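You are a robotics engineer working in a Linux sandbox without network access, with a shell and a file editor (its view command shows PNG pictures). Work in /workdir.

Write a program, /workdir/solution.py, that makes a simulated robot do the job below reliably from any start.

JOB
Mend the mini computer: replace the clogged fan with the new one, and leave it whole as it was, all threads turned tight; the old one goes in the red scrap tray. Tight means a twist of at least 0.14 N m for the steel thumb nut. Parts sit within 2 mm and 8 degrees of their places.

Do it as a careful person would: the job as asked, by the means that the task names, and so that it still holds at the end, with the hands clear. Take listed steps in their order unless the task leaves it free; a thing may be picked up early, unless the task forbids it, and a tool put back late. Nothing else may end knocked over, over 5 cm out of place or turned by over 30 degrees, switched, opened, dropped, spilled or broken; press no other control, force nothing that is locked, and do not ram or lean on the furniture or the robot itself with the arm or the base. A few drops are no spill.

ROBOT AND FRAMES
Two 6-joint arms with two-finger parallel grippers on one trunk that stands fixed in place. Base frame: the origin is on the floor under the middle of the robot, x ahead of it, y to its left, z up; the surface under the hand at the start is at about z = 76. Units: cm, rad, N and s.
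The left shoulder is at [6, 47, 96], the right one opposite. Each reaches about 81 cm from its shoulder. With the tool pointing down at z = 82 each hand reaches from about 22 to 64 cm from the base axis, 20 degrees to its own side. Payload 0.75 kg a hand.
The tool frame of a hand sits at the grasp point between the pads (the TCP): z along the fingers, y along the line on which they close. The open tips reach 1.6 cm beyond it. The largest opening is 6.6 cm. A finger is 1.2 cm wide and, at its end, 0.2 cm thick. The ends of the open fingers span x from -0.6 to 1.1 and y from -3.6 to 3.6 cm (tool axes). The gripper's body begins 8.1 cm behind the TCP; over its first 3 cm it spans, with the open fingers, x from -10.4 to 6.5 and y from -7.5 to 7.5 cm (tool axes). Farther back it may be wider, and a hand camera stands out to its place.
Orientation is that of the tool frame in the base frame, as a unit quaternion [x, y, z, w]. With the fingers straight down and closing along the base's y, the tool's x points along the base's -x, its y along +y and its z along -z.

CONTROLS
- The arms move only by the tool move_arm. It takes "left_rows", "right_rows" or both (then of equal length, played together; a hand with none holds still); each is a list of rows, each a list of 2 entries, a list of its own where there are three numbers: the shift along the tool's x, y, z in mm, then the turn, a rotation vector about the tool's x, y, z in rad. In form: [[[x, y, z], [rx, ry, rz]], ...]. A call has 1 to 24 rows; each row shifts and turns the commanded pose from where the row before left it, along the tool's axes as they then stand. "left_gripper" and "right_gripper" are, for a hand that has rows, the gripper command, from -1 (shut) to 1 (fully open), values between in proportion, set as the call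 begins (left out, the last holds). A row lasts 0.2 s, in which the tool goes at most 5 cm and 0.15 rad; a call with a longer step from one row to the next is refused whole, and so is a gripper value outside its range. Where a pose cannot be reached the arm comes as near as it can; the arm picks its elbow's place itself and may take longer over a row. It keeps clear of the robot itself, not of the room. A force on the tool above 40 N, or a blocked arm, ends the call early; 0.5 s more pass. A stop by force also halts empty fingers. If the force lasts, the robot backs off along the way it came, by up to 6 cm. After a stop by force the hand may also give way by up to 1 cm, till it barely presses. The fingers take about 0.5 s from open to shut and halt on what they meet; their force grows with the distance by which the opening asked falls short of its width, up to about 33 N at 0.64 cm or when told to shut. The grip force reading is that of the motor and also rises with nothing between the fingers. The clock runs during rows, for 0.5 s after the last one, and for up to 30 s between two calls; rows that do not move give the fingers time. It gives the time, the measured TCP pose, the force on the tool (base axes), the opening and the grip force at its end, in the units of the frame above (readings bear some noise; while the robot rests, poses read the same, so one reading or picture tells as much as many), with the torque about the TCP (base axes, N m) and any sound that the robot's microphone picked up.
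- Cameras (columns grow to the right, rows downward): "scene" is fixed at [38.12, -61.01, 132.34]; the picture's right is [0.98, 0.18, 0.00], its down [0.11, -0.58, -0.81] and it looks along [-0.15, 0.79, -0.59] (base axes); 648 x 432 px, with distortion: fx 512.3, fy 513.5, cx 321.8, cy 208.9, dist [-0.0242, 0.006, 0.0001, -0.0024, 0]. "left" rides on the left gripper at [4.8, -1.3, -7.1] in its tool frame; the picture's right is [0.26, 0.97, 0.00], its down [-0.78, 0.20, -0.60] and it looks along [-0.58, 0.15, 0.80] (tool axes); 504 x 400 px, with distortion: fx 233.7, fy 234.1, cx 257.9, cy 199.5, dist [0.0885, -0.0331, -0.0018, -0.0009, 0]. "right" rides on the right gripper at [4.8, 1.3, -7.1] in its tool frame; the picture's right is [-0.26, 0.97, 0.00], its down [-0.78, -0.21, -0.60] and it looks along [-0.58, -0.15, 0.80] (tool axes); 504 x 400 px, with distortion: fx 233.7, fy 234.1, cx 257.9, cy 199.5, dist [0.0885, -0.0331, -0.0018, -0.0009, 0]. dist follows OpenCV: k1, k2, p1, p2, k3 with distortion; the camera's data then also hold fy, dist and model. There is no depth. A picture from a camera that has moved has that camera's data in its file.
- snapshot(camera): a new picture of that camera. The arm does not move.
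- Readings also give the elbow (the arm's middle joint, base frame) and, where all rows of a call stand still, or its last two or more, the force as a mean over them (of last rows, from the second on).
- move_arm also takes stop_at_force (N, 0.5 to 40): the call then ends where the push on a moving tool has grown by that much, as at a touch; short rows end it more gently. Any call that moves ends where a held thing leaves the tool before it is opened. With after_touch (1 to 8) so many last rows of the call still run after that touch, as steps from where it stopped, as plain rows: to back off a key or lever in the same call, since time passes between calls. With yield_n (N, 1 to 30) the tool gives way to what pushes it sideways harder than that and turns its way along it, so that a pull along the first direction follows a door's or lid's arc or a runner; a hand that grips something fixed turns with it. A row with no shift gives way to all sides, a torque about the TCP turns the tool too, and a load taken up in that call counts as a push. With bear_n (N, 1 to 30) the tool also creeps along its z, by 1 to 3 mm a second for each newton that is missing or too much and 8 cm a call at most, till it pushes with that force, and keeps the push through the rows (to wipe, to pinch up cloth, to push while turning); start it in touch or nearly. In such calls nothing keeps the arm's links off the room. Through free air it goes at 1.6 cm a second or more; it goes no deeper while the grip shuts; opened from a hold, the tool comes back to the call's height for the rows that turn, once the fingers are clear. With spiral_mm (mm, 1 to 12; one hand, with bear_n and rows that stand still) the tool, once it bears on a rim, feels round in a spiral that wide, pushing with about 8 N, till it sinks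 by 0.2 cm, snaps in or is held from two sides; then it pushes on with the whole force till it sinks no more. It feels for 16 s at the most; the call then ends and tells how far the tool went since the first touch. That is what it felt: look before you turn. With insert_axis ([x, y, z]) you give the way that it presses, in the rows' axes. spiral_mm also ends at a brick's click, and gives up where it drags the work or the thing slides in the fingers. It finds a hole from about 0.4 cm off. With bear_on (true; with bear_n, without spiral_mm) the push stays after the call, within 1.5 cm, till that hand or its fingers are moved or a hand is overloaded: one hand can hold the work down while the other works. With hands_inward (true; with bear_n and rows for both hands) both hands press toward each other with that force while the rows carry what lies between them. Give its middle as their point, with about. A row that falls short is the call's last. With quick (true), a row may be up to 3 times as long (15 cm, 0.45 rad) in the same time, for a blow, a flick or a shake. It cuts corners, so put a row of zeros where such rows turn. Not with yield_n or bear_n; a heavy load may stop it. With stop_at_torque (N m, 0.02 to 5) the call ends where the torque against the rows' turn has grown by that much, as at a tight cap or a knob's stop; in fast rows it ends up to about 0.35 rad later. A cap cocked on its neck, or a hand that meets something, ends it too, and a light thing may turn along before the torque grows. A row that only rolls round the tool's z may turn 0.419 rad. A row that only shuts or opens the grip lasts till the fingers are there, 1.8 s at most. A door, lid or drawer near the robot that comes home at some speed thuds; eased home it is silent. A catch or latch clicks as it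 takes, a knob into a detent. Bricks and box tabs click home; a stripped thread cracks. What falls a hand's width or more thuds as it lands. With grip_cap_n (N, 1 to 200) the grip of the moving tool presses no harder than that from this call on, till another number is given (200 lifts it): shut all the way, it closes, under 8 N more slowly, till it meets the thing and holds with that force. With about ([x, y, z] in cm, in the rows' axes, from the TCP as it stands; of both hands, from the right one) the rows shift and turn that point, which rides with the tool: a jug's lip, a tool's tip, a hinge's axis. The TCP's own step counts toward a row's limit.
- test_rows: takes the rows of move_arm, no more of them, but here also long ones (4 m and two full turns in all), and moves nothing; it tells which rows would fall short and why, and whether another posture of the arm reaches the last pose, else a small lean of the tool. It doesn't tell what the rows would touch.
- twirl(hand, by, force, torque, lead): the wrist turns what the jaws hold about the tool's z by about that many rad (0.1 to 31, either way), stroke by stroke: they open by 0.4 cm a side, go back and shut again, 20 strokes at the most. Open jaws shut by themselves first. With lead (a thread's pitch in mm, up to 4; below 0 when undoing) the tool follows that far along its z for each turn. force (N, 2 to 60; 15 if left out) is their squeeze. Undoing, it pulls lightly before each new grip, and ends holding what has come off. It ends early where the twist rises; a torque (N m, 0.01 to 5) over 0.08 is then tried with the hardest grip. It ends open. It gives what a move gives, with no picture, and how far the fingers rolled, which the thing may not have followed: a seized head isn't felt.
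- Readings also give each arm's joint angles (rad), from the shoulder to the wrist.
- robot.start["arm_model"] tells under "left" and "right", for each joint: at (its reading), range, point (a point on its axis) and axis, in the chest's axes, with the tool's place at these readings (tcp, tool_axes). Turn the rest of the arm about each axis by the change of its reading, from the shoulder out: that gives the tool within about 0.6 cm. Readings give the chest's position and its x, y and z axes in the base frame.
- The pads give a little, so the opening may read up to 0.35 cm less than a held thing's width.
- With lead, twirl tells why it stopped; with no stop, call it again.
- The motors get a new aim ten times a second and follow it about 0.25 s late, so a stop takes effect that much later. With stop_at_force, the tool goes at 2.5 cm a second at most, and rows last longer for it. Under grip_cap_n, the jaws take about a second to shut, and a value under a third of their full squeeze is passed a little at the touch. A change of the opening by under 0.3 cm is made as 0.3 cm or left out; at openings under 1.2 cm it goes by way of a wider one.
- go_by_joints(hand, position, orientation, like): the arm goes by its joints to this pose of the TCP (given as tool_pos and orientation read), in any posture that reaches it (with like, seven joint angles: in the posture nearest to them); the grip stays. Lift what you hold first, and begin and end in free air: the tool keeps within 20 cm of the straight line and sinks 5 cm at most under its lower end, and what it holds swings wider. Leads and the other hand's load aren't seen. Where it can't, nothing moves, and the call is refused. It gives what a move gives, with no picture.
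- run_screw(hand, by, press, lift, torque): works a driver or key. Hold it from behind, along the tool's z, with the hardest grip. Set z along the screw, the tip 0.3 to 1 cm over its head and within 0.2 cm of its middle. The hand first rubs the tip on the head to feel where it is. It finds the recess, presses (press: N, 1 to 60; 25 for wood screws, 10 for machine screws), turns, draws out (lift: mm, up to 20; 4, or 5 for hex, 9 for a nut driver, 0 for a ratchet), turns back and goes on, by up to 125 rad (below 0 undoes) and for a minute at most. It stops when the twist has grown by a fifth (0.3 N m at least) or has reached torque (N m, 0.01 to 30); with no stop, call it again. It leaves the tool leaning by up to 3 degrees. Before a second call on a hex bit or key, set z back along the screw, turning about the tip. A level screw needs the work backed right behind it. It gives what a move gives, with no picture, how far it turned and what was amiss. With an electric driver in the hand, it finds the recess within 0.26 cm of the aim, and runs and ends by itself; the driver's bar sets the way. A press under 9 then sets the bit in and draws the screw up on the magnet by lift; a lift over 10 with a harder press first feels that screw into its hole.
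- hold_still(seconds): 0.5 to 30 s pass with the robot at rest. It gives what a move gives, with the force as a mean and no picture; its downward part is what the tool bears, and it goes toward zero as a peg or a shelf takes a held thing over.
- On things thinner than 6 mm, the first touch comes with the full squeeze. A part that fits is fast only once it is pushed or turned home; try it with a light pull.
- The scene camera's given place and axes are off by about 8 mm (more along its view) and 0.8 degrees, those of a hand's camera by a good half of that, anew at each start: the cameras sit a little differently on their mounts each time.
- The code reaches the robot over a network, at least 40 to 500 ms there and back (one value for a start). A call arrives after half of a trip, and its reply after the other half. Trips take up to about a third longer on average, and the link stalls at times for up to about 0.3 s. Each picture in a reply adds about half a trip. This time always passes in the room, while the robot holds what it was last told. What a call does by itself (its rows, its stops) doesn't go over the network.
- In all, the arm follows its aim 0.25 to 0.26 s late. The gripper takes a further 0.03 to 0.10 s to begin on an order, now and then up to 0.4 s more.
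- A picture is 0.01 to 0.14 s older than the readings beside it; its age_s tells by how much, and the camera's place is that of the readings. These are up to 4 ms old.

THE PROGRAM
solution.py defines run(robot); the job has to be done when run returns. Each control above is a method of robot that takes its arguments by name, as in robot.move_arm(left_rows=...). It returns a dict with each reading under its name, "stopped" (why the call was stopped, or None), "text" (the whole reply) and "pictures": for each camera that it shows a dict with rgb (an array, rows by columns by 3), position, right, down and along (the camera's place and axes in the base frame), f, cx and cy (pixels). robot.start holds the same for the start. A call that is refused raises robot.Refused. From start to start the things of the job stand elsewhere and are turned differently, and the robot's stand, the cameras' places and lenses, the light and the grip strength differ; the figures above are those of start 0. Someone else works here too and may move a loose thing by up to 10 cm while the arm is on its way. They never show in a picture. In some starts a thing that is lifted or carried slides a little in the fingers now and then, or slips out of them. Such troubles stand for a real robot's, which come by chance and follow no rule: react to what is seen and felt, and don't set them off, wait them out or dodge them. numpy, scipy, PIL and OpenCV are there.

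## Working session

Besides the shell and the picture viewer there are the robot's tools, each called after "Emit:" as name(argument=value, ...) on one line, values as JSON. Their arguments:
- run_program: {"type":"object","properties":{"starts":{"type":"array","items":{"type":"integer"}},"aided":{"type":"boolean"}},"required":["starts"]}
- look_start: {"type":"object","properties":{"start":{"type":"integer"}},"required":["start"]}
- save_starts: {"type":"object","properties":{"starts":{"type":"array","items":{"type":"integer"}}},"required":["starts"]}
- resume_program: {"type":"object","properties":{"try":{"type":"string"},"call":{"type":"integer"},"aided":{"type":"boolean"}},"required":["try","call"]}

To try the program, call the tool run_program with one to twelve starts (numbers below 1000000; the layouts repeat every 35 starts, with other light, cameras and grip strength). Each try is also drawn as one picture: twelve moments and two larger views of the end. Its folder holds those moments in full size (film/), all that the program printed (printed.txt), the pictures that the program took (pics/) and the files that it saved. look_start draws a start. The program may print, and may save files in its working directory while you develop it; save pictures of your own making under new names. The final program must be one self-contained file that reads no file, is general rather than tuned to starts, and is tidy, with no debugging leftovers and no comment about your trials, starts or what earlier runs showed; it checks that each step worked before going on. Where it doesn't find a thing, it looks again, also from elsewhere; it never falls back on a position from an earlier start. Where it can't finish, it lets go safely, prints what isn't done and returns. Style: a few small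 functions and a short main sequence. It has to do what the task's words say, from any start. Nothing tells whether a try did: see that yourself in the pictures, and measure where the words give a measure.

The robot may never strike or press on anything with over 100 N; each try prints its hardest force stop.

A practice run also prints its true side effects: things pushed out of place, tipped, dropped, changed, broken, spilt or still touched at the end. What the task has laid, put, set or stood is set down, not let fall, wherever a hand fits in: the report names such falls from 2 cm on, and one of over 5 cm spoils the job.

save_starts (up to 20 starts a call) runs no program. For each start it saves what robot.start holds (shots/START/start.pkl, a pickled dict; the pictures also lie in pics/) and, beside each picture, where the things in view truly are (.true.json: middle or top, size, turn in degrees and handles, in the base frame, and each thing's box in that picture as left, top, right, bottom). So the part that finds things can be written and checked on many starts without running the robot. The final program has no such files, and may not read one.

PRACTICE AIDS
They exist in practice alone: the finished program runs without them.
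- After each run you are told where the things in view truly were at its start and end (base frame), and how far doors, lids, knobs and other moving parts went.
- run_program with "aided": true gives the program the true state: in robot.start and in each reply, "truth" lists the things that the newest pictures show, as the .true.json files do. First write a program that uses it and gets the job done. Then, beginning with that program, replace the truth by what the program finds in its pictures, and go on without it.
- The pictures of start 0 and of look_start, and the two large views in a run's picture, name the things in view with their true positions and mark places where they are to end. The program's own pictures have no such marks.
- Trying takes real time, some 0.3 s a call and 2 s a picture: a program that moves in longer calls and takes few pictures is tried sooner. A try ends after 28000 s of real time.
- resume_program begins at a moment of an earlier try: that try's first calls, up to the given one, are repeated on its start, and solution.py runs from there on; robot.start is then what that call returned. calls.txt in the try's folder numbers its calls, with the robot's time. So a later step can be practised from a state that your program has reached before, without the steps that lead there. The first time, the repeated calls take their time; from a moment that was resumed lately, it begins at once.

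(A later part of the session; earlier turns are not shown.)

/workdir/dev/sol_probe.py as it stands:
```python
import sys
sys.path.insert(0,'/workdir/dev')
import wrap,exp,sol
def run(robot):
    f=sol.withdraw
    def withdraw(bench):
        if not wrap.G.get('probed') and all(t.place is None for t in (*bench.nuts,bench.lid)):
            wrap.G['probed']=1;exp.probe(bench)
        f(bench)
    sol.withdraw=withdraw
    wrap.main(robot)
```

```bash
cd /workdir; cmp solution.py dev/good_081.py && echo same; wc -l solution.py dev/sol_probe.py; diff dev/sol_probe.py solution.py | head -120; ls dev | head -80
```

```text
same
 1685 solution.py
   11 dev/sol_probe.py
 1696 total
1,3c1,1673
< import sys
< sys.path.insert(0,'/workdir/dev')
< import wrap,exp,sol
---
> """Replace the clogged fan of a mini computer, with two soft arms guided by their hand cameras.
> 
> Lengths are in cm, angles in rad. A pose is a 4 x 4 matrix; a place is (x, y, yaw) on the table.
> """
> import contextlib
> import itertools
> 
> import cv2
> import numpy as np
> from scipy.spatial.transform import Rotation
> 
> TABLE = 76.0
> PI = np.pi
> 
> 
> class Trouble(Exception):
>     """A step did not work."""
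> 
> 
> # ---------------------------------------------------------------- geometry
> 
> def frame(shift=(0, 0, 0), turn=(0, 0, 0)):
>     pose = np.eye(4)
>     pose[:3, :3], pose[:3, 3] = cv2.Rodrigues(np.array(turn, float))[0], shift
>     return pose
> 
> 
> def from_axes(origin, *axes):
>     return frame(origin, Rotation.from_matrix(np.transpose(axes)).as_rotvec())
> 
> 
> def turn_of(pose):
>     return Rotation.from_matrix(pose[:3, :3]).as_rotvec()
> 
> 
> def on_table(place, height=0.0, *lean):
>     pose = frame([place[0], place[1], TABLE + height], [0, 0, place[2]])
>     return pose @ frame(turn=[*lean, 0]) if lean else pose
> 
> 
> def place_of(pose):
>     return np.array([pose[0, 3], pose[1, 3], np.arctan2(pose[1, 0], pose[0, 0])])
> 
> 
> def raised(pose, by):
>     return frame([0, 0, by]) @ pose
> 
> 
> def apply(pose, points):
>     return np.asarray(points) @ pose[:3, :3].T + pose[:3, 3]
> 
> 
> def between(start, end, share):
>     turn = frame(turn=share * turn_of(end @ inv(start))) @ frame(turn=turn_of(start))
>     return frame(start[:3, 3] + share * (end[:3, 3] - start[:3, 3])) @ turn
> 
> 
> def gap(start, end):
>     """Distance and angle between two poses."""
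>     return np.array([norm(end[:3, 3] - start[:3, 3]), norm(turn_of(inv(start) @ end))])
> 
> 
> def wrap(angle, period=2 * PI):
>     return (angle + period / 2) % period - period / 2
> 
> 
> inv, norm = np.linalg.inv, np.linalg.norm
> 
> 
> # ---------------------------------------------------------------- edge models
> # A row is a point, its tangent (the inside lies to the left), the contrast from outside to inside
> # (weights of red, green, blue and of brightness either way) and the direction from which the edge shows.
> 
> DARK, LIGHT, ANY = (-.33, -.33, -.33, 0), (.33, .33, .33, 0), (0, 0, 0, 1)
> GREY, RED, BLACK, HOLE = (-.7, 0, .7, .7), (1, -.6, -.4, 0), (.3, -1.4, .5, 0), (.4, -.33, -1, .5)
> FRONT, BACK = 1, -1
> 
> 
> def line(start, end, contrast, side=0, spacing=.3):
>     start, way = np.array(start, float), np.subtract(end, start)
>     count, tangent = max(1, round(norm(way) / spacing)), way / norm(way)
>     return np.array([[*(start + way * (i + 1) / (count + 1)), *tangent, *contrast, *(side * np.cross(tangent, [0, 0, 1]))]
>                      for i in range(count)])
> 
> 
> def outline(corners, z, *look, **spacing):
>     return np.vstack([line([*a, z], [*b, z], *look, **spacing) for a, b in zip(corners, np.roll(corners, -1, 0))])
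> 
> 
> def box(half_x, half_y, z, *look, **spacing):
>     return outline([(-half_x, -half_y), (half_x, -half_y), (half_x, half_y), (-half_x, half_y)], z, *look, **spacing)
> 
> 
> def ring(radius, z, contrast, side=0, count=20):
>     return np.array([[radius * cos, radius * sin, z, -sin, cos, 0, *contrast, side * cos, side * sin, 0]
>                      for angle in np.arange(count) * 2 * PI / count for cos, sin in [(np.cos(angle), np.sin(angle))]])
> 
> 
> def moved(edges, pose):
>     return np.c_[apply(pose, edges[:, :3]), edges[:, 3:6] @ pose[:3, :3].T, edges[:, 6:10], edges[:, 10:] @ pose[:3, :3].T]
> 
> 
> STUD, STUD_TOP, RIM, LID_TOP, SEAT, SLOT_PITCH = 4.8, 4.3, 2.5, 3.3, 1.4, .604
> GUIDE = np.vstack([line([2.2, 2.25, 1.7], [-2.2, 2.25, 1.7], LIGHT, FRONT, .2), line([-2, 2.11, 1.7], [2, 2.11, 1.7], LIGHT, BACK, .2)])
> LID_FACE = np.vstack([box(6.1, 2.9, .8, GREY, BACK), box(6.1, 2.9, .8, ANY, FRONT)]
>                      + [moved(box(.105, 1.9, .8, DARK, spacing=.5), frame([x, 0, 0])) for x in np.arange(-3.5, 4) * SLOT_PITCH])
> LID = np.vstack([LID_FACE, box(6.1, 2.9, 0, GREY, FRONT)])
> LID_SKIN = np.array(list(itertools.product((-5, -4, -3, 3, 4, 5), (-1.8, -.9, .9, 1.8), [.8])))
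> VENTS = np.array(list(itertools.product((-2.1, 2.1), (-1.8, 1.8), [LID_TOP])))
> VENT_ENDS = np.array([[[[end * x * SLOT_PITCH, y, LID_TOP] for y in np.linspace(-1.4, 1.4, 5)] for x in (3, 3.5, 4, 4.5, 5)] for end in (1, -1)])
> BLADES, HUB = np.vstack([ring(1.1, .9, ANY, 0, 11), ring(1.5, .9, ANY, 0, 13)])[:, :3], ring(.4, 1, ANY, 0, 7)[:, :3]
> SHUT_CASE = np.vstack([moved(LID_FACE, frame([0, 0, RIM])), box(6.1, 2.9, 0, GREY, FRONT)])
> WALLS = np.vstack([box(6.1, 2.9, RIM, GREY, BACK), box(6.1, 2.9, 0, GREY, FRONT), box(5.83, 2.65, RIM, DARK, BACK), box(5.83, 2.65, RIM, ANY, FRONT)])
> NEW_FAN = np.vstack([box(2, 2, 1, BLACK, BACK), box(2, 2, 0, BLACK, FRONT), ring(.66, 1.02, LIGHT)])
> OLD_FACE = np.vstack([box(2, 2, 1, ANY, FRONT), ring(1.87, 1, DARK), ring(.81, .96, LIGHT)])
X.pkl
X2.pkl
__pycache__
a1
a1.py
a2
a2.py
a3
a3.py
a4.py
a5.py
arm1.py
base0.py
build.py
cal.015.pkl
cal.02.pkl
cal.pkl
cal0.pkl
cam.py
cand_078.py
cand_081.py
chk.py
dbg.py
dry.py
dry1.txt
dry_base1.txt
dry_new1.txt
e1.py
e2.py
e3.py
ed.py
edge_eval.py
edge_eval2.py
exp.py
f1.py
f2.py
f3.py
fit0.pkl
fit18.pkl
fit26.pkl
fit4.pkl
good_059.py
good_068.py
good_073.py
good_076.py
good_078.py
good_081.py
kin.py
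lg.sh
lib2.py
lib3.py
lv.py
m.py
m2.py
mont.py
o.png
o1.png
p57.py
p58.py
p59.py
p61.py
pv.py
q.py
reach.py
rect.py
res.sh
scene0.png
scene1.png
scene2.png
sol.py
sol_probe.py
sol_wrap.py
src
src_034
src_038
src_039
src_047
src_052
src_056
src_061
```

```bash
cd /workdir; cat dev/sol_probe.py; echo ------; cat dev/wrap.py; echo ------; grep -n "def probe" -A60 dev/exp.py; echo -----; grep -n "def run" -A40 solution.py | tail -60
```

```text
import sys
sys.path.insert(0,'/workdir/dev')
import wrap,exp,sol
def run(robot):
    f=sol.withdraw
    def withdraw(bench):
        if not wrap.G.get('probed') and all(t.place is None for t in (*bench.nuts,bench.lid)):
            wrap.G['probed']=1;exp.probe(bench)
        f(bench)
    sol.withdraw=withdraw
    wrap.main(robot)
------
"""Dev harness: logging, truth errors, checkpoints."""
import sys,pickle,os,time,functools,traceback
sys.path.insert(0,'/workdir/dev')
import sol
from sol import *
from dbg import draw
G=dict(n=0,t=0,truth=[],depth=0,looks=[],reply=None)
LOG=None
def log(*a):
    print('%4d %6.1f '%(G['n'],G['t'])+'  '*G['depth']+' '.join(str(np.round(x,2)) if isinstance(x,(np.ndarray,float)) else str(x) for x in a),file=LOG,flush=True)
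class Proxy:
    def __init__(s,r): s.r=r;s.start=r.start;s.Refused=r.Refused
    def __getattr__(s,name):
        f=getattr(s.r,name)
        def g(**k):
            G['n']+=1
            try: r=f(**k)
            except s.Refused as e: log('REFUSED',name,e);raise
            if name=='hold_still': log('hold',k)
            G['t']=r.get('t',G['t']) or G['t']
            if 'truth' in r and name=='snapshot': G['truth']=r['truth']
            if name!='snapshot': G['reply']=r
            h=[l for l in r['text'].split('\n') if 'heard' in l]
            if h or r['stopped']: log('!!',name,h,r['stopped'],[k for k in r if 'heard' in k or 'sound' in k])
            return r
        return g
NAMES={'case':'mini computer case','lid':'vented lid','nut':'steel thumb nut','old fan':'clogged fan','new fan':'new fan','tray':'red scrap tray'}
def tr(thing,pose):
    t=[x for x in G['truth'] if x['name']==NAMES[thing.name] and 'centre' in x]
    if not t: return None
    t=min(t,key=lambda x:norm(np.array(x['centre'][:2])-pose[:2,3]))
    return t
def err(thing,pose):
    t=tr(thing,pose)
    if not t: return ''
    d=pose[:3,3]-[*t['centre'][:2],t['foot_top_z'][0]]
    return 'err %s %.1f tilt %s'%(np.round(d,2),np.degrees(wrap(place_of(pose)[2]-np.radians(t['yaw']),thing.period or 1e-9)),t['tilt'])
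last={}
def keep(cls,name):
    f=getattr(cls,name)
    def g(*a,**k):
        last[name]=r=f(*a,**k);return r
    setattr(cls,name,g)
def save_pic(p,M,T,text):
    os.makedirs('v',exist_ok=True)
    cv2.imwrite('v/%04d.jpg'%G['n'],draw(p,M,T,2,text='%d %s'%(G['n'],text)),[1,85])
    G['looks'].append((G['n'],text,{k:v for k,v in p.shot.items() if k!='rgb'},p.camera,T,G['truth']))
def score_of(p,M,T):
    px,n,way,w,seen=p.find_edges(M,T,1.5)
    return w@np.exp(-.5*(way/.7)**2)/max(seen.sum(),.4*p.faces(M,inv(T)[:3,3]).sum()+1),seen.sum()
def nm(x):
    return x.side if isinstance(x,Hand) else x.name if isinstance(x,Thing) else x if isinstance(x,(int,float,str)) else np.round(x[:3,3],2) if isinstance(x,np.ndarray) and x.shape==(4,4) else np.round(x,2) if isinstance(x,np.ndarray) and x.size<4 else ''
def trace(owner,name,after=None):
    f=getattr(owner,name)
    @functools.wraps(f)
    def g(*a,**k):
        if not after: log(name,*[nm(x) for x in a])
        G['depth']+=1
        try: r=f(*a,**k)
        finally: G['depth']-=1
        if after: after(r,*a,**k)
        return r
    setattr(owner,name,g)
def after_look(r,hand,thing,*a,**k):
    p=last['view'];T=inv(hand.pose@hand.mount)@thing.pose;s,n=score_of(p,thing.edges,T)
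    log('look',hand.side,thing.name,bool(r),'s %.2f n %d'%(s,n),thing.place,thing.lie if thing.fallen else '',err(thing,thing.pose),'tool',(inv(thing.pose)@hand.pose)[:3,3])
    save_pic(p,thing.edges,T,'%s %.2f'%(thing.name,s))
def after_load(r,hand,*a,**k):
    p=last['view'];T=inv(hand.mount)@hand.in_hand;s,n=score_of(p,hand.load.edges,T)
    log('load',hand.side,hand.load.name,'s %.2f n %d'%(s,n),hand.in_hand[:3,3],'at',r[:3,3],'tilt %.1f'%np.degrees(np.arccos(min(1,r[2,2]))),err(hand.load,r))
    save_pic(p,hand.load.edges,T,'held %s %.2f'%(hand.load.name,s))
def force(h): r=G['reply'];return r[h.side+'_ft_force'][2]
def install():
    keep(Hand,'view')
    def record(name):
        f=getattr(Hand,name)
        def g(h,*a,**k):
            import copy
            r,h.robot=h.robot,None;h.partner.robot=None;st=copy.deepcopy((h,a));h.robot=h.partner.robot=r
            out=f(h,*a,**k);st[0].angles=h.angles.copy();G.setdefault('calls',[]).append((G['n'],name,*st));return out
        setattr(Hand,name,g)
    record('look');record('check_load');record('left_behind')
    trace(Hand,'left_behind',lambda r,*a:log('left_behind',r,a[-1]))
    trace(Hand,'look',after_look);trace(Hand,'check_load',after_load)
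    trace(Hand,'calibrate',lambda r,h:log('calibrate',h.side,h.mount_score,h.mount[:3,3]))
    trace(Arm,'press',lambda r,h,f:log('press',h.side,f,'F',force(h),'z %.2f'%h.pose[2,3]))
    trace(Arm,'grip',lambda r,h,f:log('grip',h.side,f,h.opening))
    trace(Arm,'roll',lambda r,h,f,*a,**k:log('roll',h.side,float(f),r,'tw %.3f'%G['reply'][h.side+'_wrist_torque'][2],'F',force(h),'q6 %.2f'%h.angles[5],'z %.2f'%h.pose[2,3]))
    for owner,names in ((Bench,'rest find approach take set_down park pass_on release spot'),(sol,'come_to_nut turn_nut lift_from_case shift_case bring_case_near take_upright right_nut drag_free lift_free check_lid recover find_nut let_go tidy_up plan_pull pull_old_fan put_on_nut')):
        for n in names.split():
            if hasattr(owner,n): trace(owner,n)
    trace(sol,'examine_nut',lambda r,b,h,n:log('examine','%.2f'%r[0],'tip %.2f'%r[1],r[2],float(r[3]),err(n,on_table(r[2],r[3])),G.pop('post','')))
    fp=sol.fit_posture
    def fp2(p,n,tip,yaw):
        r=fp(p,n,tip,yaw);d=G.setdefault('pd',{});d.setdefault((tip,yaw),[]).append(r[0])
        if len(d)==38 and len(d[tip,yaw])==3: G['post']=np.array([max(np.mean(v) for k,v in d.items() if k[0]==t) for t in (0,.8,PI/2,PI)]);del G['pd']
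        return r
    sol.fit_posture=fp2
    go,send=Arm.go,Arm.send
    def go2(h,goal,step=2.5,touching=False):
        rec=dict(side=h.side,n=G['n'],start=h.angles.copy(),was=h.wanted.copy(),aim0=h.aim.copy(),slack=h.slack.copy(),touching=touching,load=h.load and h.load.name,step=step)
        try: go(h,goal,step,touching)
        finally: rec.update(end=h.angles.copy(),wanted=h.wanted.copy(),aims=last.get('aims'),J=h.chain(h.angles)[1]);G.setdefault('gos',[]).append(rec)
    rows=Arm.rows
    def rows2(h,aims): last['aims']=np.array(aims);return rows(h,aims)
    Arm.go,Arm.rows=go2,rows2
    f=sol.attempt
    def attempt(bench,step,*a):
        G['step']=G.get('step',-1)+1
        if G['step']<G.get('skip',0): return True
        if G['step']>=G.get('until',99): raise SystemExit
        robot=bench.robot;bench.robot=None
        for h in bench.hands:h.robot=None
        os.makedirs('ck',exist_ok=True);pickle.dump((bench,G['n']),open('ck/%d.pkl'%G['step'],'wb'))
        bench.robot=robot
        for h in bench.hands:h.robot=robot
        log('=== STEP',G['step'],step.__name__);G.setdefault('marks',[]).append('%d:%d'%(G['step'],G['n']))
        return f(bench,step,*a)
    sol.attempt=attempt
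    def pr(*a):
        print(G['n'],*a);log('PRINT',*a);e=sys.exc_info()[1]
        if e is not None and not isinstance(e,Trouble): print('CRASH',traceback.format_exc(limit=-3));log(traceback.format_exc())
    sol.print=pr
def main(robot,resume=None,until=99,fix=None):
    global LOG
    LOG=open('log.txt','w');install();robot=Proxy(robot);G['until']=until;t0=time.process_time()
    if resume:
        bench,G['n']=pickle.load(open('/workdir/runs/%s/ck/%d.pkl'%resume,'rb'));G['skip']=resume[1]
        bench.robot=robot
        for h in bench.hands:h.robot=robot
        if fix: fix(bench)
        sol.Bench.__new__=lambda cls,*a:bench;sol.Bench.__init__=lambda *a:None
    try: sol.run(robot)
    except SystemExit: pass
    except Exception: traceback.print_exc(limit=-4,file=sys.stdout);log(traceback.format_exc())
    finally:
        pickle.dump(G['looks'],open('looks.pkl','wb'));pickle.dump(G.get('gos'),open('gos.pkl','wb'));pickle.dump(G.get('calls'),open('calls.pkl','wb'))
        print('calls',G['n'],'t',G['t'],'cpu %.0f'%(time.process_time()-t0),' '.join(G.get('marks',[])))
def renew(bench):
    """Give a bench of an older checkpoint the present models."""
    new=object.__new__(sol.Bench);BENCH_INIT(new,bench.robot)
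    edges={len(getattr(sol,k)):getattr(sol,k) for k in 'SHUT_CASE WALLS CLOGGED_CASE EMPTY_CASE CASE_ENDS'.split()}
    for k in 'case lid old_fan new_fan tray'.split():
        a,b=getattr(bench,k),getattr(new,k);b.place,b.lie,b.fallen=a.place,a.lie,a.fallen
        if k=='case': b.edges=edges[len(a.edges)]
        setattr(bench,k,b)
    for a,b in zip(bench.nuts,new.nuts): b.place,b.lie,b.fallen,b.undone=a.place,a.lie,a.fallen,(bench.undone[a] if hasattr(bench,'undone') else a.undone)
    bench.nuts=new.nuts
    if not hasattr(bench,'stand'): bench.stand=bench.case.place
BENCH_INIT=sol.Bench.__init__
------
49:def probe(bench):
50-    """Loosen each nut and tighten it slowly: the twist against the true angle."""
51-    hand=bench.worker;out=[]
52-    for nut in bench.nuts:
53-        come_to_nut(bench,nut);hand.view();y0=rel(bench,nut)
54-        turn_nut(bench,nut,.9,15,.5,.1);regrip(bench,nut,-1.4);hand.press(16);rows=[]
55-        for i in range(14):
56-            hand.roll(-.09,.1);tw=G['reply'][hand.side+'_wrist_torque'][2];hand.view();rows.append(((rel(bench,nut)-y0+180)%360-180,tw))
57-            if i>3 and tw-np.median([r[1] for r in rows[:3]])<-.22: break
58-        log('PROBE',' '.join('%.0f:%.2f'%r for r in rows));hand.grip(3.6);hand.settle(raised(hand.pose,4),.5,1)
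59-def limited(n):
60-    """End the try after so many calls."""
61-    g=W.Proxy.__getattr__
62-    def h(s,name):
63-        if G['n']>n: raise SystemExit
64-        return g(s,name)
65-    W.Proxy.__getattr__=h
-----
1674:def run(robot):
1675-    bench = Bench(robot)
1676-    first, second = bench.nuts
1677-    steps = [(look_round,), (take_off_nut, first), (take_off_nut, second), (take_off_lid,), (scrap_old_fan,),
1678-             (fit_new_fan,), (put_on_lid,), (screw_on_nut, first), (screw_on_nut, second), (put_case_back,)]
1679-    while steps and attempt(bench, *steps[0]):
1680-        del steps[0]
1681-    if steps:
1682-        print("Not done:", ", ".join(step[0].__name__.replace("_", " ") for step in steps))
1683-        if not attempt(bench, tidy_up):
1684-            attempt(bench, put_down)
1685-    attempt(bench, withdraw)
```

```bash
cd /workdir; grep -n "^def \|^class \|    def " solution.py; grep -n "torque" solution.py
```

```text
16:class Trouble(Exception):
22:def frame(shift=(0, 0, 0), turn=(0, 0, 0)):
28:def from_axes(origin, *axes):
32:def turn_of(pose):
36:def on_table(place, height=0.0, *lean):
41:def place_of(pose):
45:def raised(pose, by):
49:def apply(pose, points):
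53:def between(start, end, share):
58:def gap(start, end):
63:def wrap(angle, period=2 * PI):
79:def line(start, end, contrast, side=0, spacing=.3):
86:def outline(corners, z, *look, **spacing):
90:def box(half_x, half_y, z, *look, **spacing):
94:def ring(radius, z, contrast, side=0, count=20):
99:def moved(edges, pose):
129:def resting(tip):
135:def nut_outline(tip, pose, camera):
146:def finger_outline(opening, sign, length=3.2, corner=.15):
155:def finger_edges(opening):
160:def grasp(tip_height, yaw, tilt=0.0, along=.38):
165:class Thing:
169:    def __init__(self, name, edges, size, period, tip_height=.16, tilts=(0,), along=.38, seat=None, skin=None, clean=None):
179:    def lay(self, place, height=0.0, fallen=False):
183:    def pose(self):
187:    def seen_as(self, edges):
194:    def corners(self):
197:    def distance(self, points):
205:class Picture:
208:    def __init__(self, shot):
217:    def project(self, points):
228:    def read(image, pixels):
231:    def cover(self, pixels):
237:    def hide(self, pose, corners):
242:    def plain(self):
251:    def off_colour(self, thing, pose):
260:    def vents_end_right(self, thing, pose):
270:    def response(edges, change):
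276:    def faces(edges, eyes):
280:    def contrast(self, edges, places, height, width):
294:    def scan(self, edges, height, middle, span, keep=4):
314:    def find_edges(self, edges, pose, reach):
332:    def fit(self, edges, pose_for, start, reach=5):
361:class Arm:
364:    def __init__(self, robot, side):
377:    def note(self, reply):
384:    def chain(self, angles):
396:    def forward(self, angles):
400:    def pose(self):
403:    def solve(self, goal, seed=None, bend=.25, roll=3.0):
419:    def reaches(self, *poses):
424:    def above(self, pose, rise):
429:    def route(self, goal, step=2.5):
445:    def rows(self, aims):
453:    def send(self, rows, aim, **options):
466:    def go(self, goal, step=2.5, touching=False):
487:    def settle(self, goal, within=.15, step=2.5):
493:    def lift(self, rise):
496:    def press(self, force):
501:    def relax(self):
505:    def roll(self, by, step=.41, **options):
511:    def wind_up(self, by):
518:    def roll_for(self, goal):
523:    def grip(self, opening):
526:    def spheres(self, pose, opening):
534:class Hand(Arm):
537:    def __init__(self, robot, side):
544:    def snapshot(self):
556:    def calibrate(self):
570:    def view(self, hide_load=True):
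581:    def look(self, thing, zones=(), hidden=()):
599:            def state(x, guess=guess):
602:            def pose_for(x):
615:    def check_load(self):
621:        def in_hand(x):
634:    def left_behind(self, case, point, rise):
638:            def pose(x, hung=hung):
647:class Top:
653:    def __init__(self):
658:    def survey(self, picture, reach, things):
672:    def greyness(self, picture, things):
684:    def bare_share(self, place, radius):
687:    def forget_specks(self):
690:    def distance(self, thing):
693:    def adjoining(self, bare, things):
699:    def inland(self, thing):
705:    def depth(self, part):
708:    def at(self, values, points):
711:    def under(self, thing, margin=1.2):
714:    def clear(self, thing, margin=1.2):
717:    def room(self, points, things, lifted):
727:class Bench:
730:    def __init__(self, robot):
743:    def others(self, *but):
747:    def nearest_hand(self, thing):
750:    def travel(self, hand, goal):
764:    def rest(self, hand):
769:    def use(self, hand):
773:    def overlook(self, hand, place, height):
782:    def survey(self, hand, thing):
788:    def scene(self):
793:    def views(self):
800:    def spot(self, thing):
818:    def decoys(self, thing):
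827:    def search(self, hand, thing):
835:    def find(self, hand, thing):
847:    def align(self, hand, thing, pose, within=.12):
857:    def approach(self, hand, thing, pose, above, higher=4):
863:    def clearance(self, hand, pose, opening, *but):
868:    def crowding(self, hand, pose, opening):
873:    def effort(self, hand, pose, thing, *but):
881:    def room(self, thing, places):
888:    def free_places(self, thing, cost):
894:    def best_place(self, hand, thing, hold, places, costs, height=0.0, receiver=None):
909:    def choose(self, thing, cost, holds=None):
922:    def close_on(self, hand, thing, pose):
935:    def take(self, hand, thing, hold):
941:    def release(self, hand, rise):
947:    def set_down(self, hand, place, height=0.0):
959:    def park(self, hand, cost, receiver=None):
974:    def put_aside(self, hand):
979:        def closeness(points, ends):
982:        def cost(places, parked=thing):
997:    def pass_on(self, thing, receiver):
1001:        def cost(places):
1022:def look_round(bench):
1049:def places_near(bench, middle):
1056:def shift_case(bench, places, costs):
1068:def studs_at(places):
1072:def is_steady(bench, places, spare=0):
1077:def suits(bench, hand, places, spare):
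1084:def has_crept(bench):
1091:def bring_case_near(bench):
1106:def nut_height(nut):
1110:def over_stud(bench, nut, height, along=.15):
1119:def pinch_nut(hand, nut):
1126:def come_to_nut(bench, nut):
1135:def regrip(bench, nut, turn):
1151:def turn_nut(bench, nut, by, press, twist, step=.41):
1163:def take_off_nut(bench, nut):
1179:def lift_from_case(bench, part, height, rise):
1196:def over_lid(bench, height):
1201:def take_off_lid(bench):
1226:def plan_pull(bench):
1248:def pull_old_fan(bench):
1277:def scrap_old_fan(bench):
1281:    def into_tray(hand, hold):
1306:def take_upright(bench, thing, fits=lambda hold: True):
1316:def search_pattern(width, count=20):
1321:def snap_in(hand, pose):
1333:def fit_new_fan(bench):
1351:def put_on_lid(bench):
1361:    def holding(offset, height):
1364:    def ends():
1367:    def sinks(offset, height):
1390:def check_lid(bench):
1399:def put_on_nut(bench, nut):
1405:    def holding(offset, height):
1427:def screw_on_nut(bench, nut):
1445:def put_case_back(bench):
1446:    def astray(places):
1461:def let_go(bench):
1473:def fit_posture(picture, nut, tip, yaw):
1483:def unlikely(bench, nut, place):
1489:def examine_nut(bench, hand, nut):
1502:def nut_clues(bench, hand, nut):
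1519:def find_nut(bench, hand, nut):
1538:def right_nut(bench, nut):
1563:def drag_free(bench, thing):
1567:    def merit(way):
1588:def lift_free(bench, thing):
1599:def on_seat(bench, part):
1606:def recover(bench, thing):
1630:def tidy_up(bench):
1644:def attempt(bench, step, *arguments):
1657:def put_down(bench):
1669:def withdraw(bench):
1674:def run(robot):
454:        """Play rows that end at this aim. Tells whether a stop on torque came; any other stop is trouble."""
461:                if "stop_at_torque" in options and "torque" in str(reply["stopped"]):
1158:        return hand.roll(by, step, stop_at_torque=twist)
```

```bash
cd /workdir; sed -n 1100,1200p solution.py; sed -n 1395,1445p solution.py; sed -n 1,48p dev/exp.py; cp dev/sol_probe.py solution.py; ls runs | tail -3
```

```text
            return hand
    bench.survey(bench.use(bench.nearest_hand(bench.case)), bench.case)
    bench.top.clear(bench.case, 2)
    raise Trouble("the case cannot be brought within reach")


def nut_height(nut):
    return THREAD_DEPTH * np.clip(nut.undone / THREAD_TURN, 0, 1)


def over_stud(bench, nut, height, along=.15):
    """The tool's pose, in the case's frame, round a nut that is this high above the lid, with the lid in the camera's view."""
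    for turn in (.4, 0, .8, -.4, 1.2):
        pose = raised(frame(nut.seat), height) @ grasp(.35, (nut.seat[0] < 0) * PI + bench.worker.sign * turn, along=along)
        if bench.worker.solve(bench.case.pose @ pose, roll=2.7) is not None:
            return pose
    raise Trouble("a nut is out of reach")


def pinch_nut(hand, nut):
    hand.grip(0)
    if not 1.7 < hand.opening < 2.3:
        nut.lay(place_of(hand.pose), LID_TOP, fallen=True)
        raise Trouble("the fingers missed the nut")


def come_to_nut(bench, nut):
    hand = bench.use(bring_case_near(bench))
    pose = over_stud(bench, nut, nut_height(nut))
    hand.grip(3.6)
    bench.approach(hand, bench.case, pose, 1.7)
    hand.settle(bench.case.pose @ pose, .2, .5)
    pinch_nut(hand, nut)


def regrip(bench, nut, turn):
    """Let go of the nut, centre the hand on it anew and take it again, ready for a turn."""
    hand, case, height = bench.worker, bench.case, nut_height(nut)
    hand.press(0)
    if has_crept(bench):
        hand.grip(3.3)
        come_to_nut(bench, nut)
    pose = over_stud(bench, nut, height)
    hand.grip(3.3)
    hand.roll(hand.roll_for(case.pose @ pose))
    with case.seen_as(np.vstack([SHUT_CASE, moved(NUT, raised(frame(nut.seat), height))])):
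        bench.align(hand, case, pose, .17)
    hand.wind_up(turn)
    pinch_nut(hand, nut)


def turn_nut(bench, nut, by, press, twist, step=.41):
    """Turn a nut, bearing on it so that the case stays put. Tells whether that was ended by a twist of so many N m."""
    hand = bench.worker
    regrip(bench, nut, by)
    hand.press(press)
    start = hand.angles[5]
    try:
        return hand.roll(by, step, stop_at_torque=twist)
    finally:
        nut.undone += hand.spin * (hand.angles[5] - start)


def take_off_nut(bench, nut):
    if nut.place is not None:
        return
    come_to_nut(bench, nut)
    binds = 0
    for _ in range(14):
        if turn_nut(bench, nut, STROKE, min(7 + binds, 13), min(.05 + .01 * binds, .1)):
            binds += 1
            turn_nut(bench, nut, .4, 15, .4, .1)
        if nut.undone > THREAD_TURN + 3:
            regrip(bench, nut, 0)
            if lift_from_case(bench, nut, THREAD_DEPTH, 1):
                return bench.put_aside(bench.worker)
    raise Trouble("a nut does not come off")


def lift_from_case(bench, part, height, rise):
    """Grip a part at a height over its seat and lift it; if the case comes along, set it down again."""
    hand, low, seat = bench.worker, bench.worker.pose, raised(frame(part.seat), height)
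    bench.close_on(hand, part, bench.case.pose @ seat)
    hand.heard = ""
    for more in np.arange(.3, 3, .4):
        hand.go(raised(low, rise + more), .3, touching=True)
        risen = hand.pose[2, 3] - low[2, 3]
        if risen > rise:
            break
    if "pop" in hand.heard or hand.left_behind(bench.case, seat[:3, 3], risen):
        return True
    hand.go(low, .3, touching=True)
    hand.load = None
    return False


def over_lid(bench, height):
    """The handier of the tool's two poses, in the case's frame, round a lid at this height."""
    return min((raised(hold, height) for hold in bench.lid.grasps), key=lambda pose: bench.effort(bench.worker, bench.case.pose @ pose, bench.case))


    lid.lay(None)
    case.edges = SHUT_CASE


def put_on_nut(bench, nut):
    hand, case = bring_case_near(bench), bench.case
    nut.undone = THREAD_TURN
    take_upright(bench, nut)
    hand.check_load()

    def holding(offset, height):
        pose = frame(offset) @ over_stud(bench, nut, height - LID_TOP, 0)
        return pose @ frame([0, 0, 1.95] - hand.in_hand[:3, 3])

    bench.approach(hand, case, holding((0, 0, 0), STUD_TOP), 1.5)
    for offset in search_pattern(.3):
        hand.check_load()
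        bench.align(hand, case, holding(offset, STUD_TOP + .35), .08)
        hand.go(case.pose @ holding(offset, STUD_TOP - .55), .25, touching=True)
        for force, depth in ((6, .4), (9, .27)):
            hand.press(force)
            hand.roll(.25)
            hand.roll(-.25)
            bench.find(hand, case)
            if hand.check_load()[2, 3] < TABLE + STUD_TOP - depth:
                hand.load = None
                return hand.relax()
        hand.relax()
        hand.go(raised(hand.pose, .5), .3)
    raise Trouble("a nut does not go on its stud")


def screw_on_nut(bench, nut):
    """Run the nut down in strokes. Where it binds, turn it slowly under a hard press till the twist is well over tight."""
    hand, binds = bench.worker, 0
    (come_to_nut if nut.place is None else put_on_nut)(bench, nut)
    for _ in range(16):
        press, step = (13, .2) if nut.undone < 1.3 * STROKE else (8, .41)
        if not turn_nut(bench, nut, -STROKE, press, .05, step):
            continue
        seated = nut.undone < 3
        if turn_nut(bench, nut, -.5, min(15 + 3 * binds, 24), max(1.45 - .1 * binds, 1.1) * TIGHT, .05):
            if seated:
                hand.grip(3.6)
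                return hand.lift(4)
            turn_nut(bench, nut, 2, 13, .1)
        binds += seated
    raise Trouble("a nut does not get tight")


def put_case_back(bench):
import wrap as W,sol,pickle,glob
from sol import *
from wrap import G,log
def which(robot,runs,step):
    """The checkpoint whose arm state is that of robot.start."""
    def d(r):
        b,_=pickle.load(open('/workdir/runs/%s/ck/%d.pkl'%(r,step),'rb'))
        return sum(norm(h.angles-np.array(robot.start[h.side+'_joint angles'])[JOINTS]) for h in b.hands)
    return min(runs,key=d)
def marks(run):
    return {int(a):int(b) for a,b in (x.split(':') for x in open('/workdir/runs/%s/printed.txt'%run).read().split('cpu')[-1].split()[1:])}
def drop(bench,thing,height,tilt,at=(42,15)):
    """Let a thing fall from a tilted hand."""
    hand=bench.worker;take_upright(bench,thing)
    places,costs=bench.free_places(thing,lambda p:norm(p[:,:2]-[at[0],hand.sign*at[1]],axis=1))
    place=bench.best_place(hand,thing,inv(hand.in_hand),places,costs)[1]
    pose=on_table(place,height)@inv(hand.in_hand);bench.travel(hand,pose)
    for t in (tilt,-tilt,tilt/2):
        if hand.reaches(pose@frame(turn=[0,t,0])): hand.go(pose@frame(turn=[0,t,0]));break
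    hand.grip(6.6);hand.view();log('DROPPED',W.tr(thing,on_table(place)))
    thing.lay(place,fallen=True);hand.load=None
def drops(plan):
    todo=list(plan)
    def dropping(bench,*_):
        if not G.get('renewed'): W.renew(bench);G['renewed']=1
        while todo:
            i,*a=todo.pop(0);drop(bench,bench.nuts[i],*a);let_go(bench);sol.tidy_up(bench)
            bench.worker.view();print('after',W.tr(bench.nuts[i],bench.nuts[i].pose))
        raise SystemExit
    return dropping
def tips(plan):
    """Tip a nut on purpose (1: onto its side, 2: upside down), then recover."""
    todo=list(plan)
    def tipping(bench):
        if not G.get('renewed'): W.renew(bench);G['renewed']=1
        while todo:
            i,times=todo.pop(0);nut=bench.nuts[i]
            nut.tip=PI;nut.fallen=True;print(sol.right_nut(bench,nut))
            if times==2:
                hand=bench.nearest_hand(nut);hand.grip(6.6);sol.find_nut(bench,hand,nut);nut.place[2]+=PI;nut.tip=PI/2;sol.right_nut(bench,nut)
            bench.worker.view();print('TIPPED',times,W.tr(nut,nut.pose));log('TIPPED',W.tr(nut,nut.pose))
            nut.tip=0;nut.fallen=True;sol.tidy_up(bench)
            bench.worker.view();print('after',W.tr(nut,nut.pose))
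        raise SystemExit
    return tipping
def rel(bench,nut):
    c=W.tr(bench.case,bench.case.pose);n=W.tr(nut,bench.case.pose@frame(nut.seat))
    return np.nan if not(c and n) else (n['yaw']-c['yaw']+180)%360-180
081_start638
081_start654
081_start661
```

Emit:
run_program(starts=[654,661,629], aided=true)

```text
start 654: the program ran to its end; ended at 1462 s after 866 calls; force stops 0; side effects: none; picture: runs/082_start654/film.png
truly, at the start (base frame, cm): mini computer case middle [35.5, 5.6, 78.1], turned -97.0 degrees; vented lid middle [35.5, 5.6, 78.9], turned -97.0 degrees; new fan middle [46.8, -6.8, 76.5], turned 77.0 degrees; steel thumb nut middle [36.1, 10.4, 80.0], turned -97.0 degrees; steel thumb nut middle [35.0, 0.8, 80.0], turned -97.0 degrees; clogged fan middle [35.5, 5.6, 77.9], turned -97.0 degrees; red scrap tray top [35.5, -12.3, 76.4], turned -25.0 degrees; red scrap tray middle [35.5, -12.3, 77.1], turned -25.0 degrees; empty white reel middle [48.5, -24.5, 77.2], turned -70.0 degrees; kitchen scale tare button middle [57.4, -17.5, 77.9], slid to -0.0 (shut 0.0, open 0.2); mug middle [58.0, -32.0, 80.7], turned -120.0 degrees; top desk drawer middle [43.5, -16.9, 61.8], slid to 0.0 (shut 0.0, open 36.0); soldering iron middle [61.1, 19.5, 79.9], turned -90.0 degrees; kitchen scale middle [66.0, -12.0, 76.9], turned -90.0 degrees; green practice board middle [54.5, 31.5, 77.4], turned -90.0 degrees; steel board holder middle [54.5, 31.5, 76.7], turned -90.0 degrees
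truly, at the end (base frame, cm): mini computer case middle [33.1, 6.5, 78.1], turned -84.0 degrees; vented lid middle [33.1, 6.5, 78.9], turned -84.0 degrees; new fan middle [33.1, 6.5, 77.9], turned -174.0 degrees; steel thumb nut middle [32.6, 11.3, 80.0], turned -93.0 degrees; steel thumb nut middle [33.6, 1.8, 80.0], turned 20.0 degrees; clogged fan middle [35.5, -12.4, 76.9], turned -174.0 degrees; red scrap tray top [35.5, -12.3, 76.4], turned -25.0 degrees; red scrap tray middle [35.5, -12.3, 77.1], turned -25.0 degrees; empty white reel middle [48.5, -24.5, 77.2], turned -70.0 degrees; green practice board middle [54.5, 31.5, 77.4], turned -90.0 degrees; steel board holder middle [54.5, 31.5, 76.7], turned -90.0 degrees; mug middle [58.0, -32.0, 80.7], turned -120.0 degrees; kitchen scale tare button middle [57.4, -17.5, 77.9], slid to -0.0 (shut 0.0, open 0.2); top desk drawer middle [43.5, -16.9, 61.8], slid to 0.0 (shut 0.0, open 36.0)
truly, parts that move: kitchen scale tare button slides from 0 (shut) to 2 (open) mm: -0 at the start, -0 to -0 on the way, -0 at the end; top desk drawer slides from 0 (shut) to 360 (open) mm: 0 at the start, 0 to 0 on the way, 0 at the end; spray head slides from 0 (shut) to 5 (open) mm: -0 at the start, -0 to -0 on the way, -0 at the end
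345 scrap old fan: the old fan does not come out
calls 866 t 1461.6 cpu 93 0:0 1:50 2:162 3:290 4:315 5:393 6:458 7:507 8:613 9:745 10:755

start 661: the program ran to its end; ended at 1595 s after 1059 calls; force stops 0; side effects: none; picture: runs/082_start661/film.png
truly, at the start (base frame, cm): mini computer case middle [44.0, 7.1, 78.1], turned -63.0 degrees; vented lid middle [44.0, 7.1, 78.9], turned -63.0 degrees; new fan middle [45.4, -3.9, 76.5], turned -12.0 degrees; steel thumb nut middle [41.9, 11.4, 80.0], turned -63.0 degrees; steel thumb nut middle [46.2, 2.9, 80.0], turned -63.0 degrees; clogged fan middle [44.0, 7.1, 77.9], turned -63.0 degrees; red scrap tray top [40.5, -14.6, 76.4], turned -84.0 degrees; red scrap tray middle [40.5, -14.6, 77.1], turned -84.0 degrees; empty white reel middle [53.5, -9.5, 77.2], turned -70.0 degrees; mug middle [63.0, -17.0, 80.7], turned -120.0 degrees; kitchen scale tare button middle [62.4, -2.5, 77.9], slid to -0.0 (shut 0.0, open 0.2)
truly, at the end (base frame, cm): mini computer case middle [41.3, 10.5, 78.1], turned -84.0 degrees; vented lid middle [41.3, 10.5, 78.9], turned -84.0 degrees; new fan middle [41.3, 10.5, 77.9], turned 6.0 degrees; steel thumb nut middle [40.8, 15.3, 80.0], turned -103.0 degrees; steel thumb nut middle [41.8, 5.7, 80.0], turned -115.0 degrees; clogged fan middle [40.5, -14.6, 76.9], turned 95.0 degrees; red scrap tray top [40.5, -14.6, 76.4], turned -84.0 degrees; red scrap tray middle [40.5, -14.6, 77.1], turned -84.0 degrees; empty white reel middle [53.5, -9.5, 77.2], turned -70.0 degrees; soldering iron middle [66.1, 34.4, 79.9], turned -90.0 degrees
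truly, parts that move: kitchen scale tare button slides from 0 (shut) to 2 (open) mm: -0 at the start, -0 to -0 on the way, -0 at the end; top desk drawer slides from 0 (shut) to 360 (open) mm: 0 at the start, 0 to 0 on the way, 0 at the end; middle desk drawer slides from 0 (shut) to 360 (open) mm: 0 at the start, 0 to 0 on the way, 0 at the end
calls 1059 t 1595.3 cpu 125 0:0 1:58 2:191 3:304 4:336 5:416 6:498 7:532 8:707 9:896 10:928

start 629: the program ran to its end; ended at 1767 s after 1064 calls; force stops 0; side effects: none; picture: runs/082_start629/film.png
truly, at the start (base frame, cm): mini computer case middle [38.9, 6.9, 78.1], turned -103.0 degrees; vented lid middle [38.9, 6.9, 78.9], turned -103.0 degrees; new fan middle [28.7, 1.2, 76.5], turned 109.0 degrees; steel thumb nut middle [40.0, 11.5, 80.0], turned -103.0 degrees; steel thumb nut middle [37.8, 2.2, 80.0], turned -103.0 degrees; clogged fan middle [38.9, 6.9, 77.9], turned -103.0 degrees; red scrap tray top [35.4, -17.4, 76.4], turned 82.0 degrees; red scrap tray middle [35.4, -17.4, 77.1], turned 82.0 degrees; empty white reel middle [48.5, -14.5, 77.2], turned -70.0 degrees; kitchen scale tare button middle [57.4, -7.5, 77.9], slid to -0.0 (shut 0.0, open 0.2); mug middle [58.0, -22.0, 80.7], turned -120.0 degrees; top desk drawer middle [43.5, -6.9, 61.8], slid to 0.0 (shut 0.0, open 36.0); kitchen scale middle [66.0, -2.0, 76.9], turned -90.0 degrees; water bottle middle [72.0, -23.0, 86.6], turned -70.0 degrees
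truly, at the end (base frame, cm): mini computer case middle [37.0, 7.6, 78.1], turned -118.0 degrees; vented lid middle [37.0, 7.5, 78.9], turned -118.0 degrees; new fan middle [37.0, 7.6, 77.9], turned -118.0 degrees; steel thumb nut middle [39.3, 11.8, 80.0], turned -118.0 degrees; steel thumb nut middle [34.7, 3.3, 80.0], turned 164.0 degrees; clogged fan middle [35.4, -17.1, 76.9], turned -173.0 degrees; red scrap tray top [35.5, -17.3, 76.4], turned 82.0 degrees; red scrap tray middle [35.5, -17.3, 77.1], turned 82.0 degrees; empty white reel middle [48.5, -14.5, 77.2], turned -70.0 degrees; green practice board middle [54.5, 41.5, 77.4], turned -90.0 degrees; steel board holder middle [54.5, 41.5, 76.7], turned -90.0 degrees; mug middle [58.0, -22.0, 80.7], turned -120.0 degrees; soldering iron middle [61.1, 29.4, 79.9], turned -90.0 degrees; soldering iron rest middle [61.0, 31.0, 78.3], turned -90.0 degrees; kitchen scale tare button middle [57.4, -7.5, 77.9], slid to -0.0 (shut 0.0, open 0.2)
truly, parts that move: kitchen scale tare button slides from 0 (shut) to 2 (open) mm: -0 at the start, -0 to -0 on the way, -0 at the end; top desk drawer slides from 0 (shut) to 360 (open) mm: 0 at the start, 0 to 0 on the way, 0 at the end; spray head slides from 0 (shut) to 5 (open) mm: -0 at the start, -0 to -0 on the way, -0 at the end
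calls 1064 t 1766.6 cpu 116 0:0 1:54 2:187 3:307 4:340 5:430 6:471 7:597 8:737 9:910 10:941
```

```bash
cd /workdir; cp dev/good_081.py solution.py; cmp solution.py dev/good_081.py && echo restored; cmp dev/sol.py dev/good_081.py && echo "dev same"; for s in 654 661 629; do echo == $s; grep PROBE runs/082_start$s/log.txt; done; grep -n "^TIGHT\|TIGHT *=\|STROKE.*=" solution.py
```

```text
restored
dev same
== 654
 808 1389.9 PROBE 47:0.03 42:0.04 37:0.08 32:0.03 27:0.06 21:0.09 16:0.10 11:0.15 7:0.17 3:0.21 0:0.22 -4:0.32 -5:0.25 -8:0.33
 862 1448.8 PROBE 35:0.06 30:0.08 24:0.06 21:0.14 20:0.14 17:0.15 13:0.18 9:0.19 5:0.22 1:0.25 -1:0.38 -1:0.24 -2:0.23 -5:0.19
== 661
1001 1533.3 PROBE 46:0.06 41:0.10 36:0.08 31:0.12 26:0.07 21:0.12 16:0.13 11:0.17 10:0.14 9:0.06 8:0.21 4:0.24 1:0.29 -3:0.31
1056 1588.4 PROBE 41:0.05 35:0.03 30:0.05 25:0.10 20:0.12 15:0.15 10:0.19 9:0.16 6:0.24 2:0.21 -1:0.20 -4:0.33 -7:0.30 -9:0.37
== 629
 998 1678.5 PROBE 41:-0.01 36:0.01 31:0.03 25:0.02 20:0.06 15:0.14 15:0.14 12:0.10 11:0.19 8:0.24 6:0.24 3:0.17 3:0.28 2:0.24
1060 1751.6 PROBE 28:0.10 23:0.12 17:0.08 13:0.23 8:0.27 8:0.11 8:0.07 7:0.12 5:0.21 1:0.25 -3:0.33 -5:0.29 -5:0.29 -6:0.25
357:STROKE = 5.6
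1018:TIGHT = .14
```

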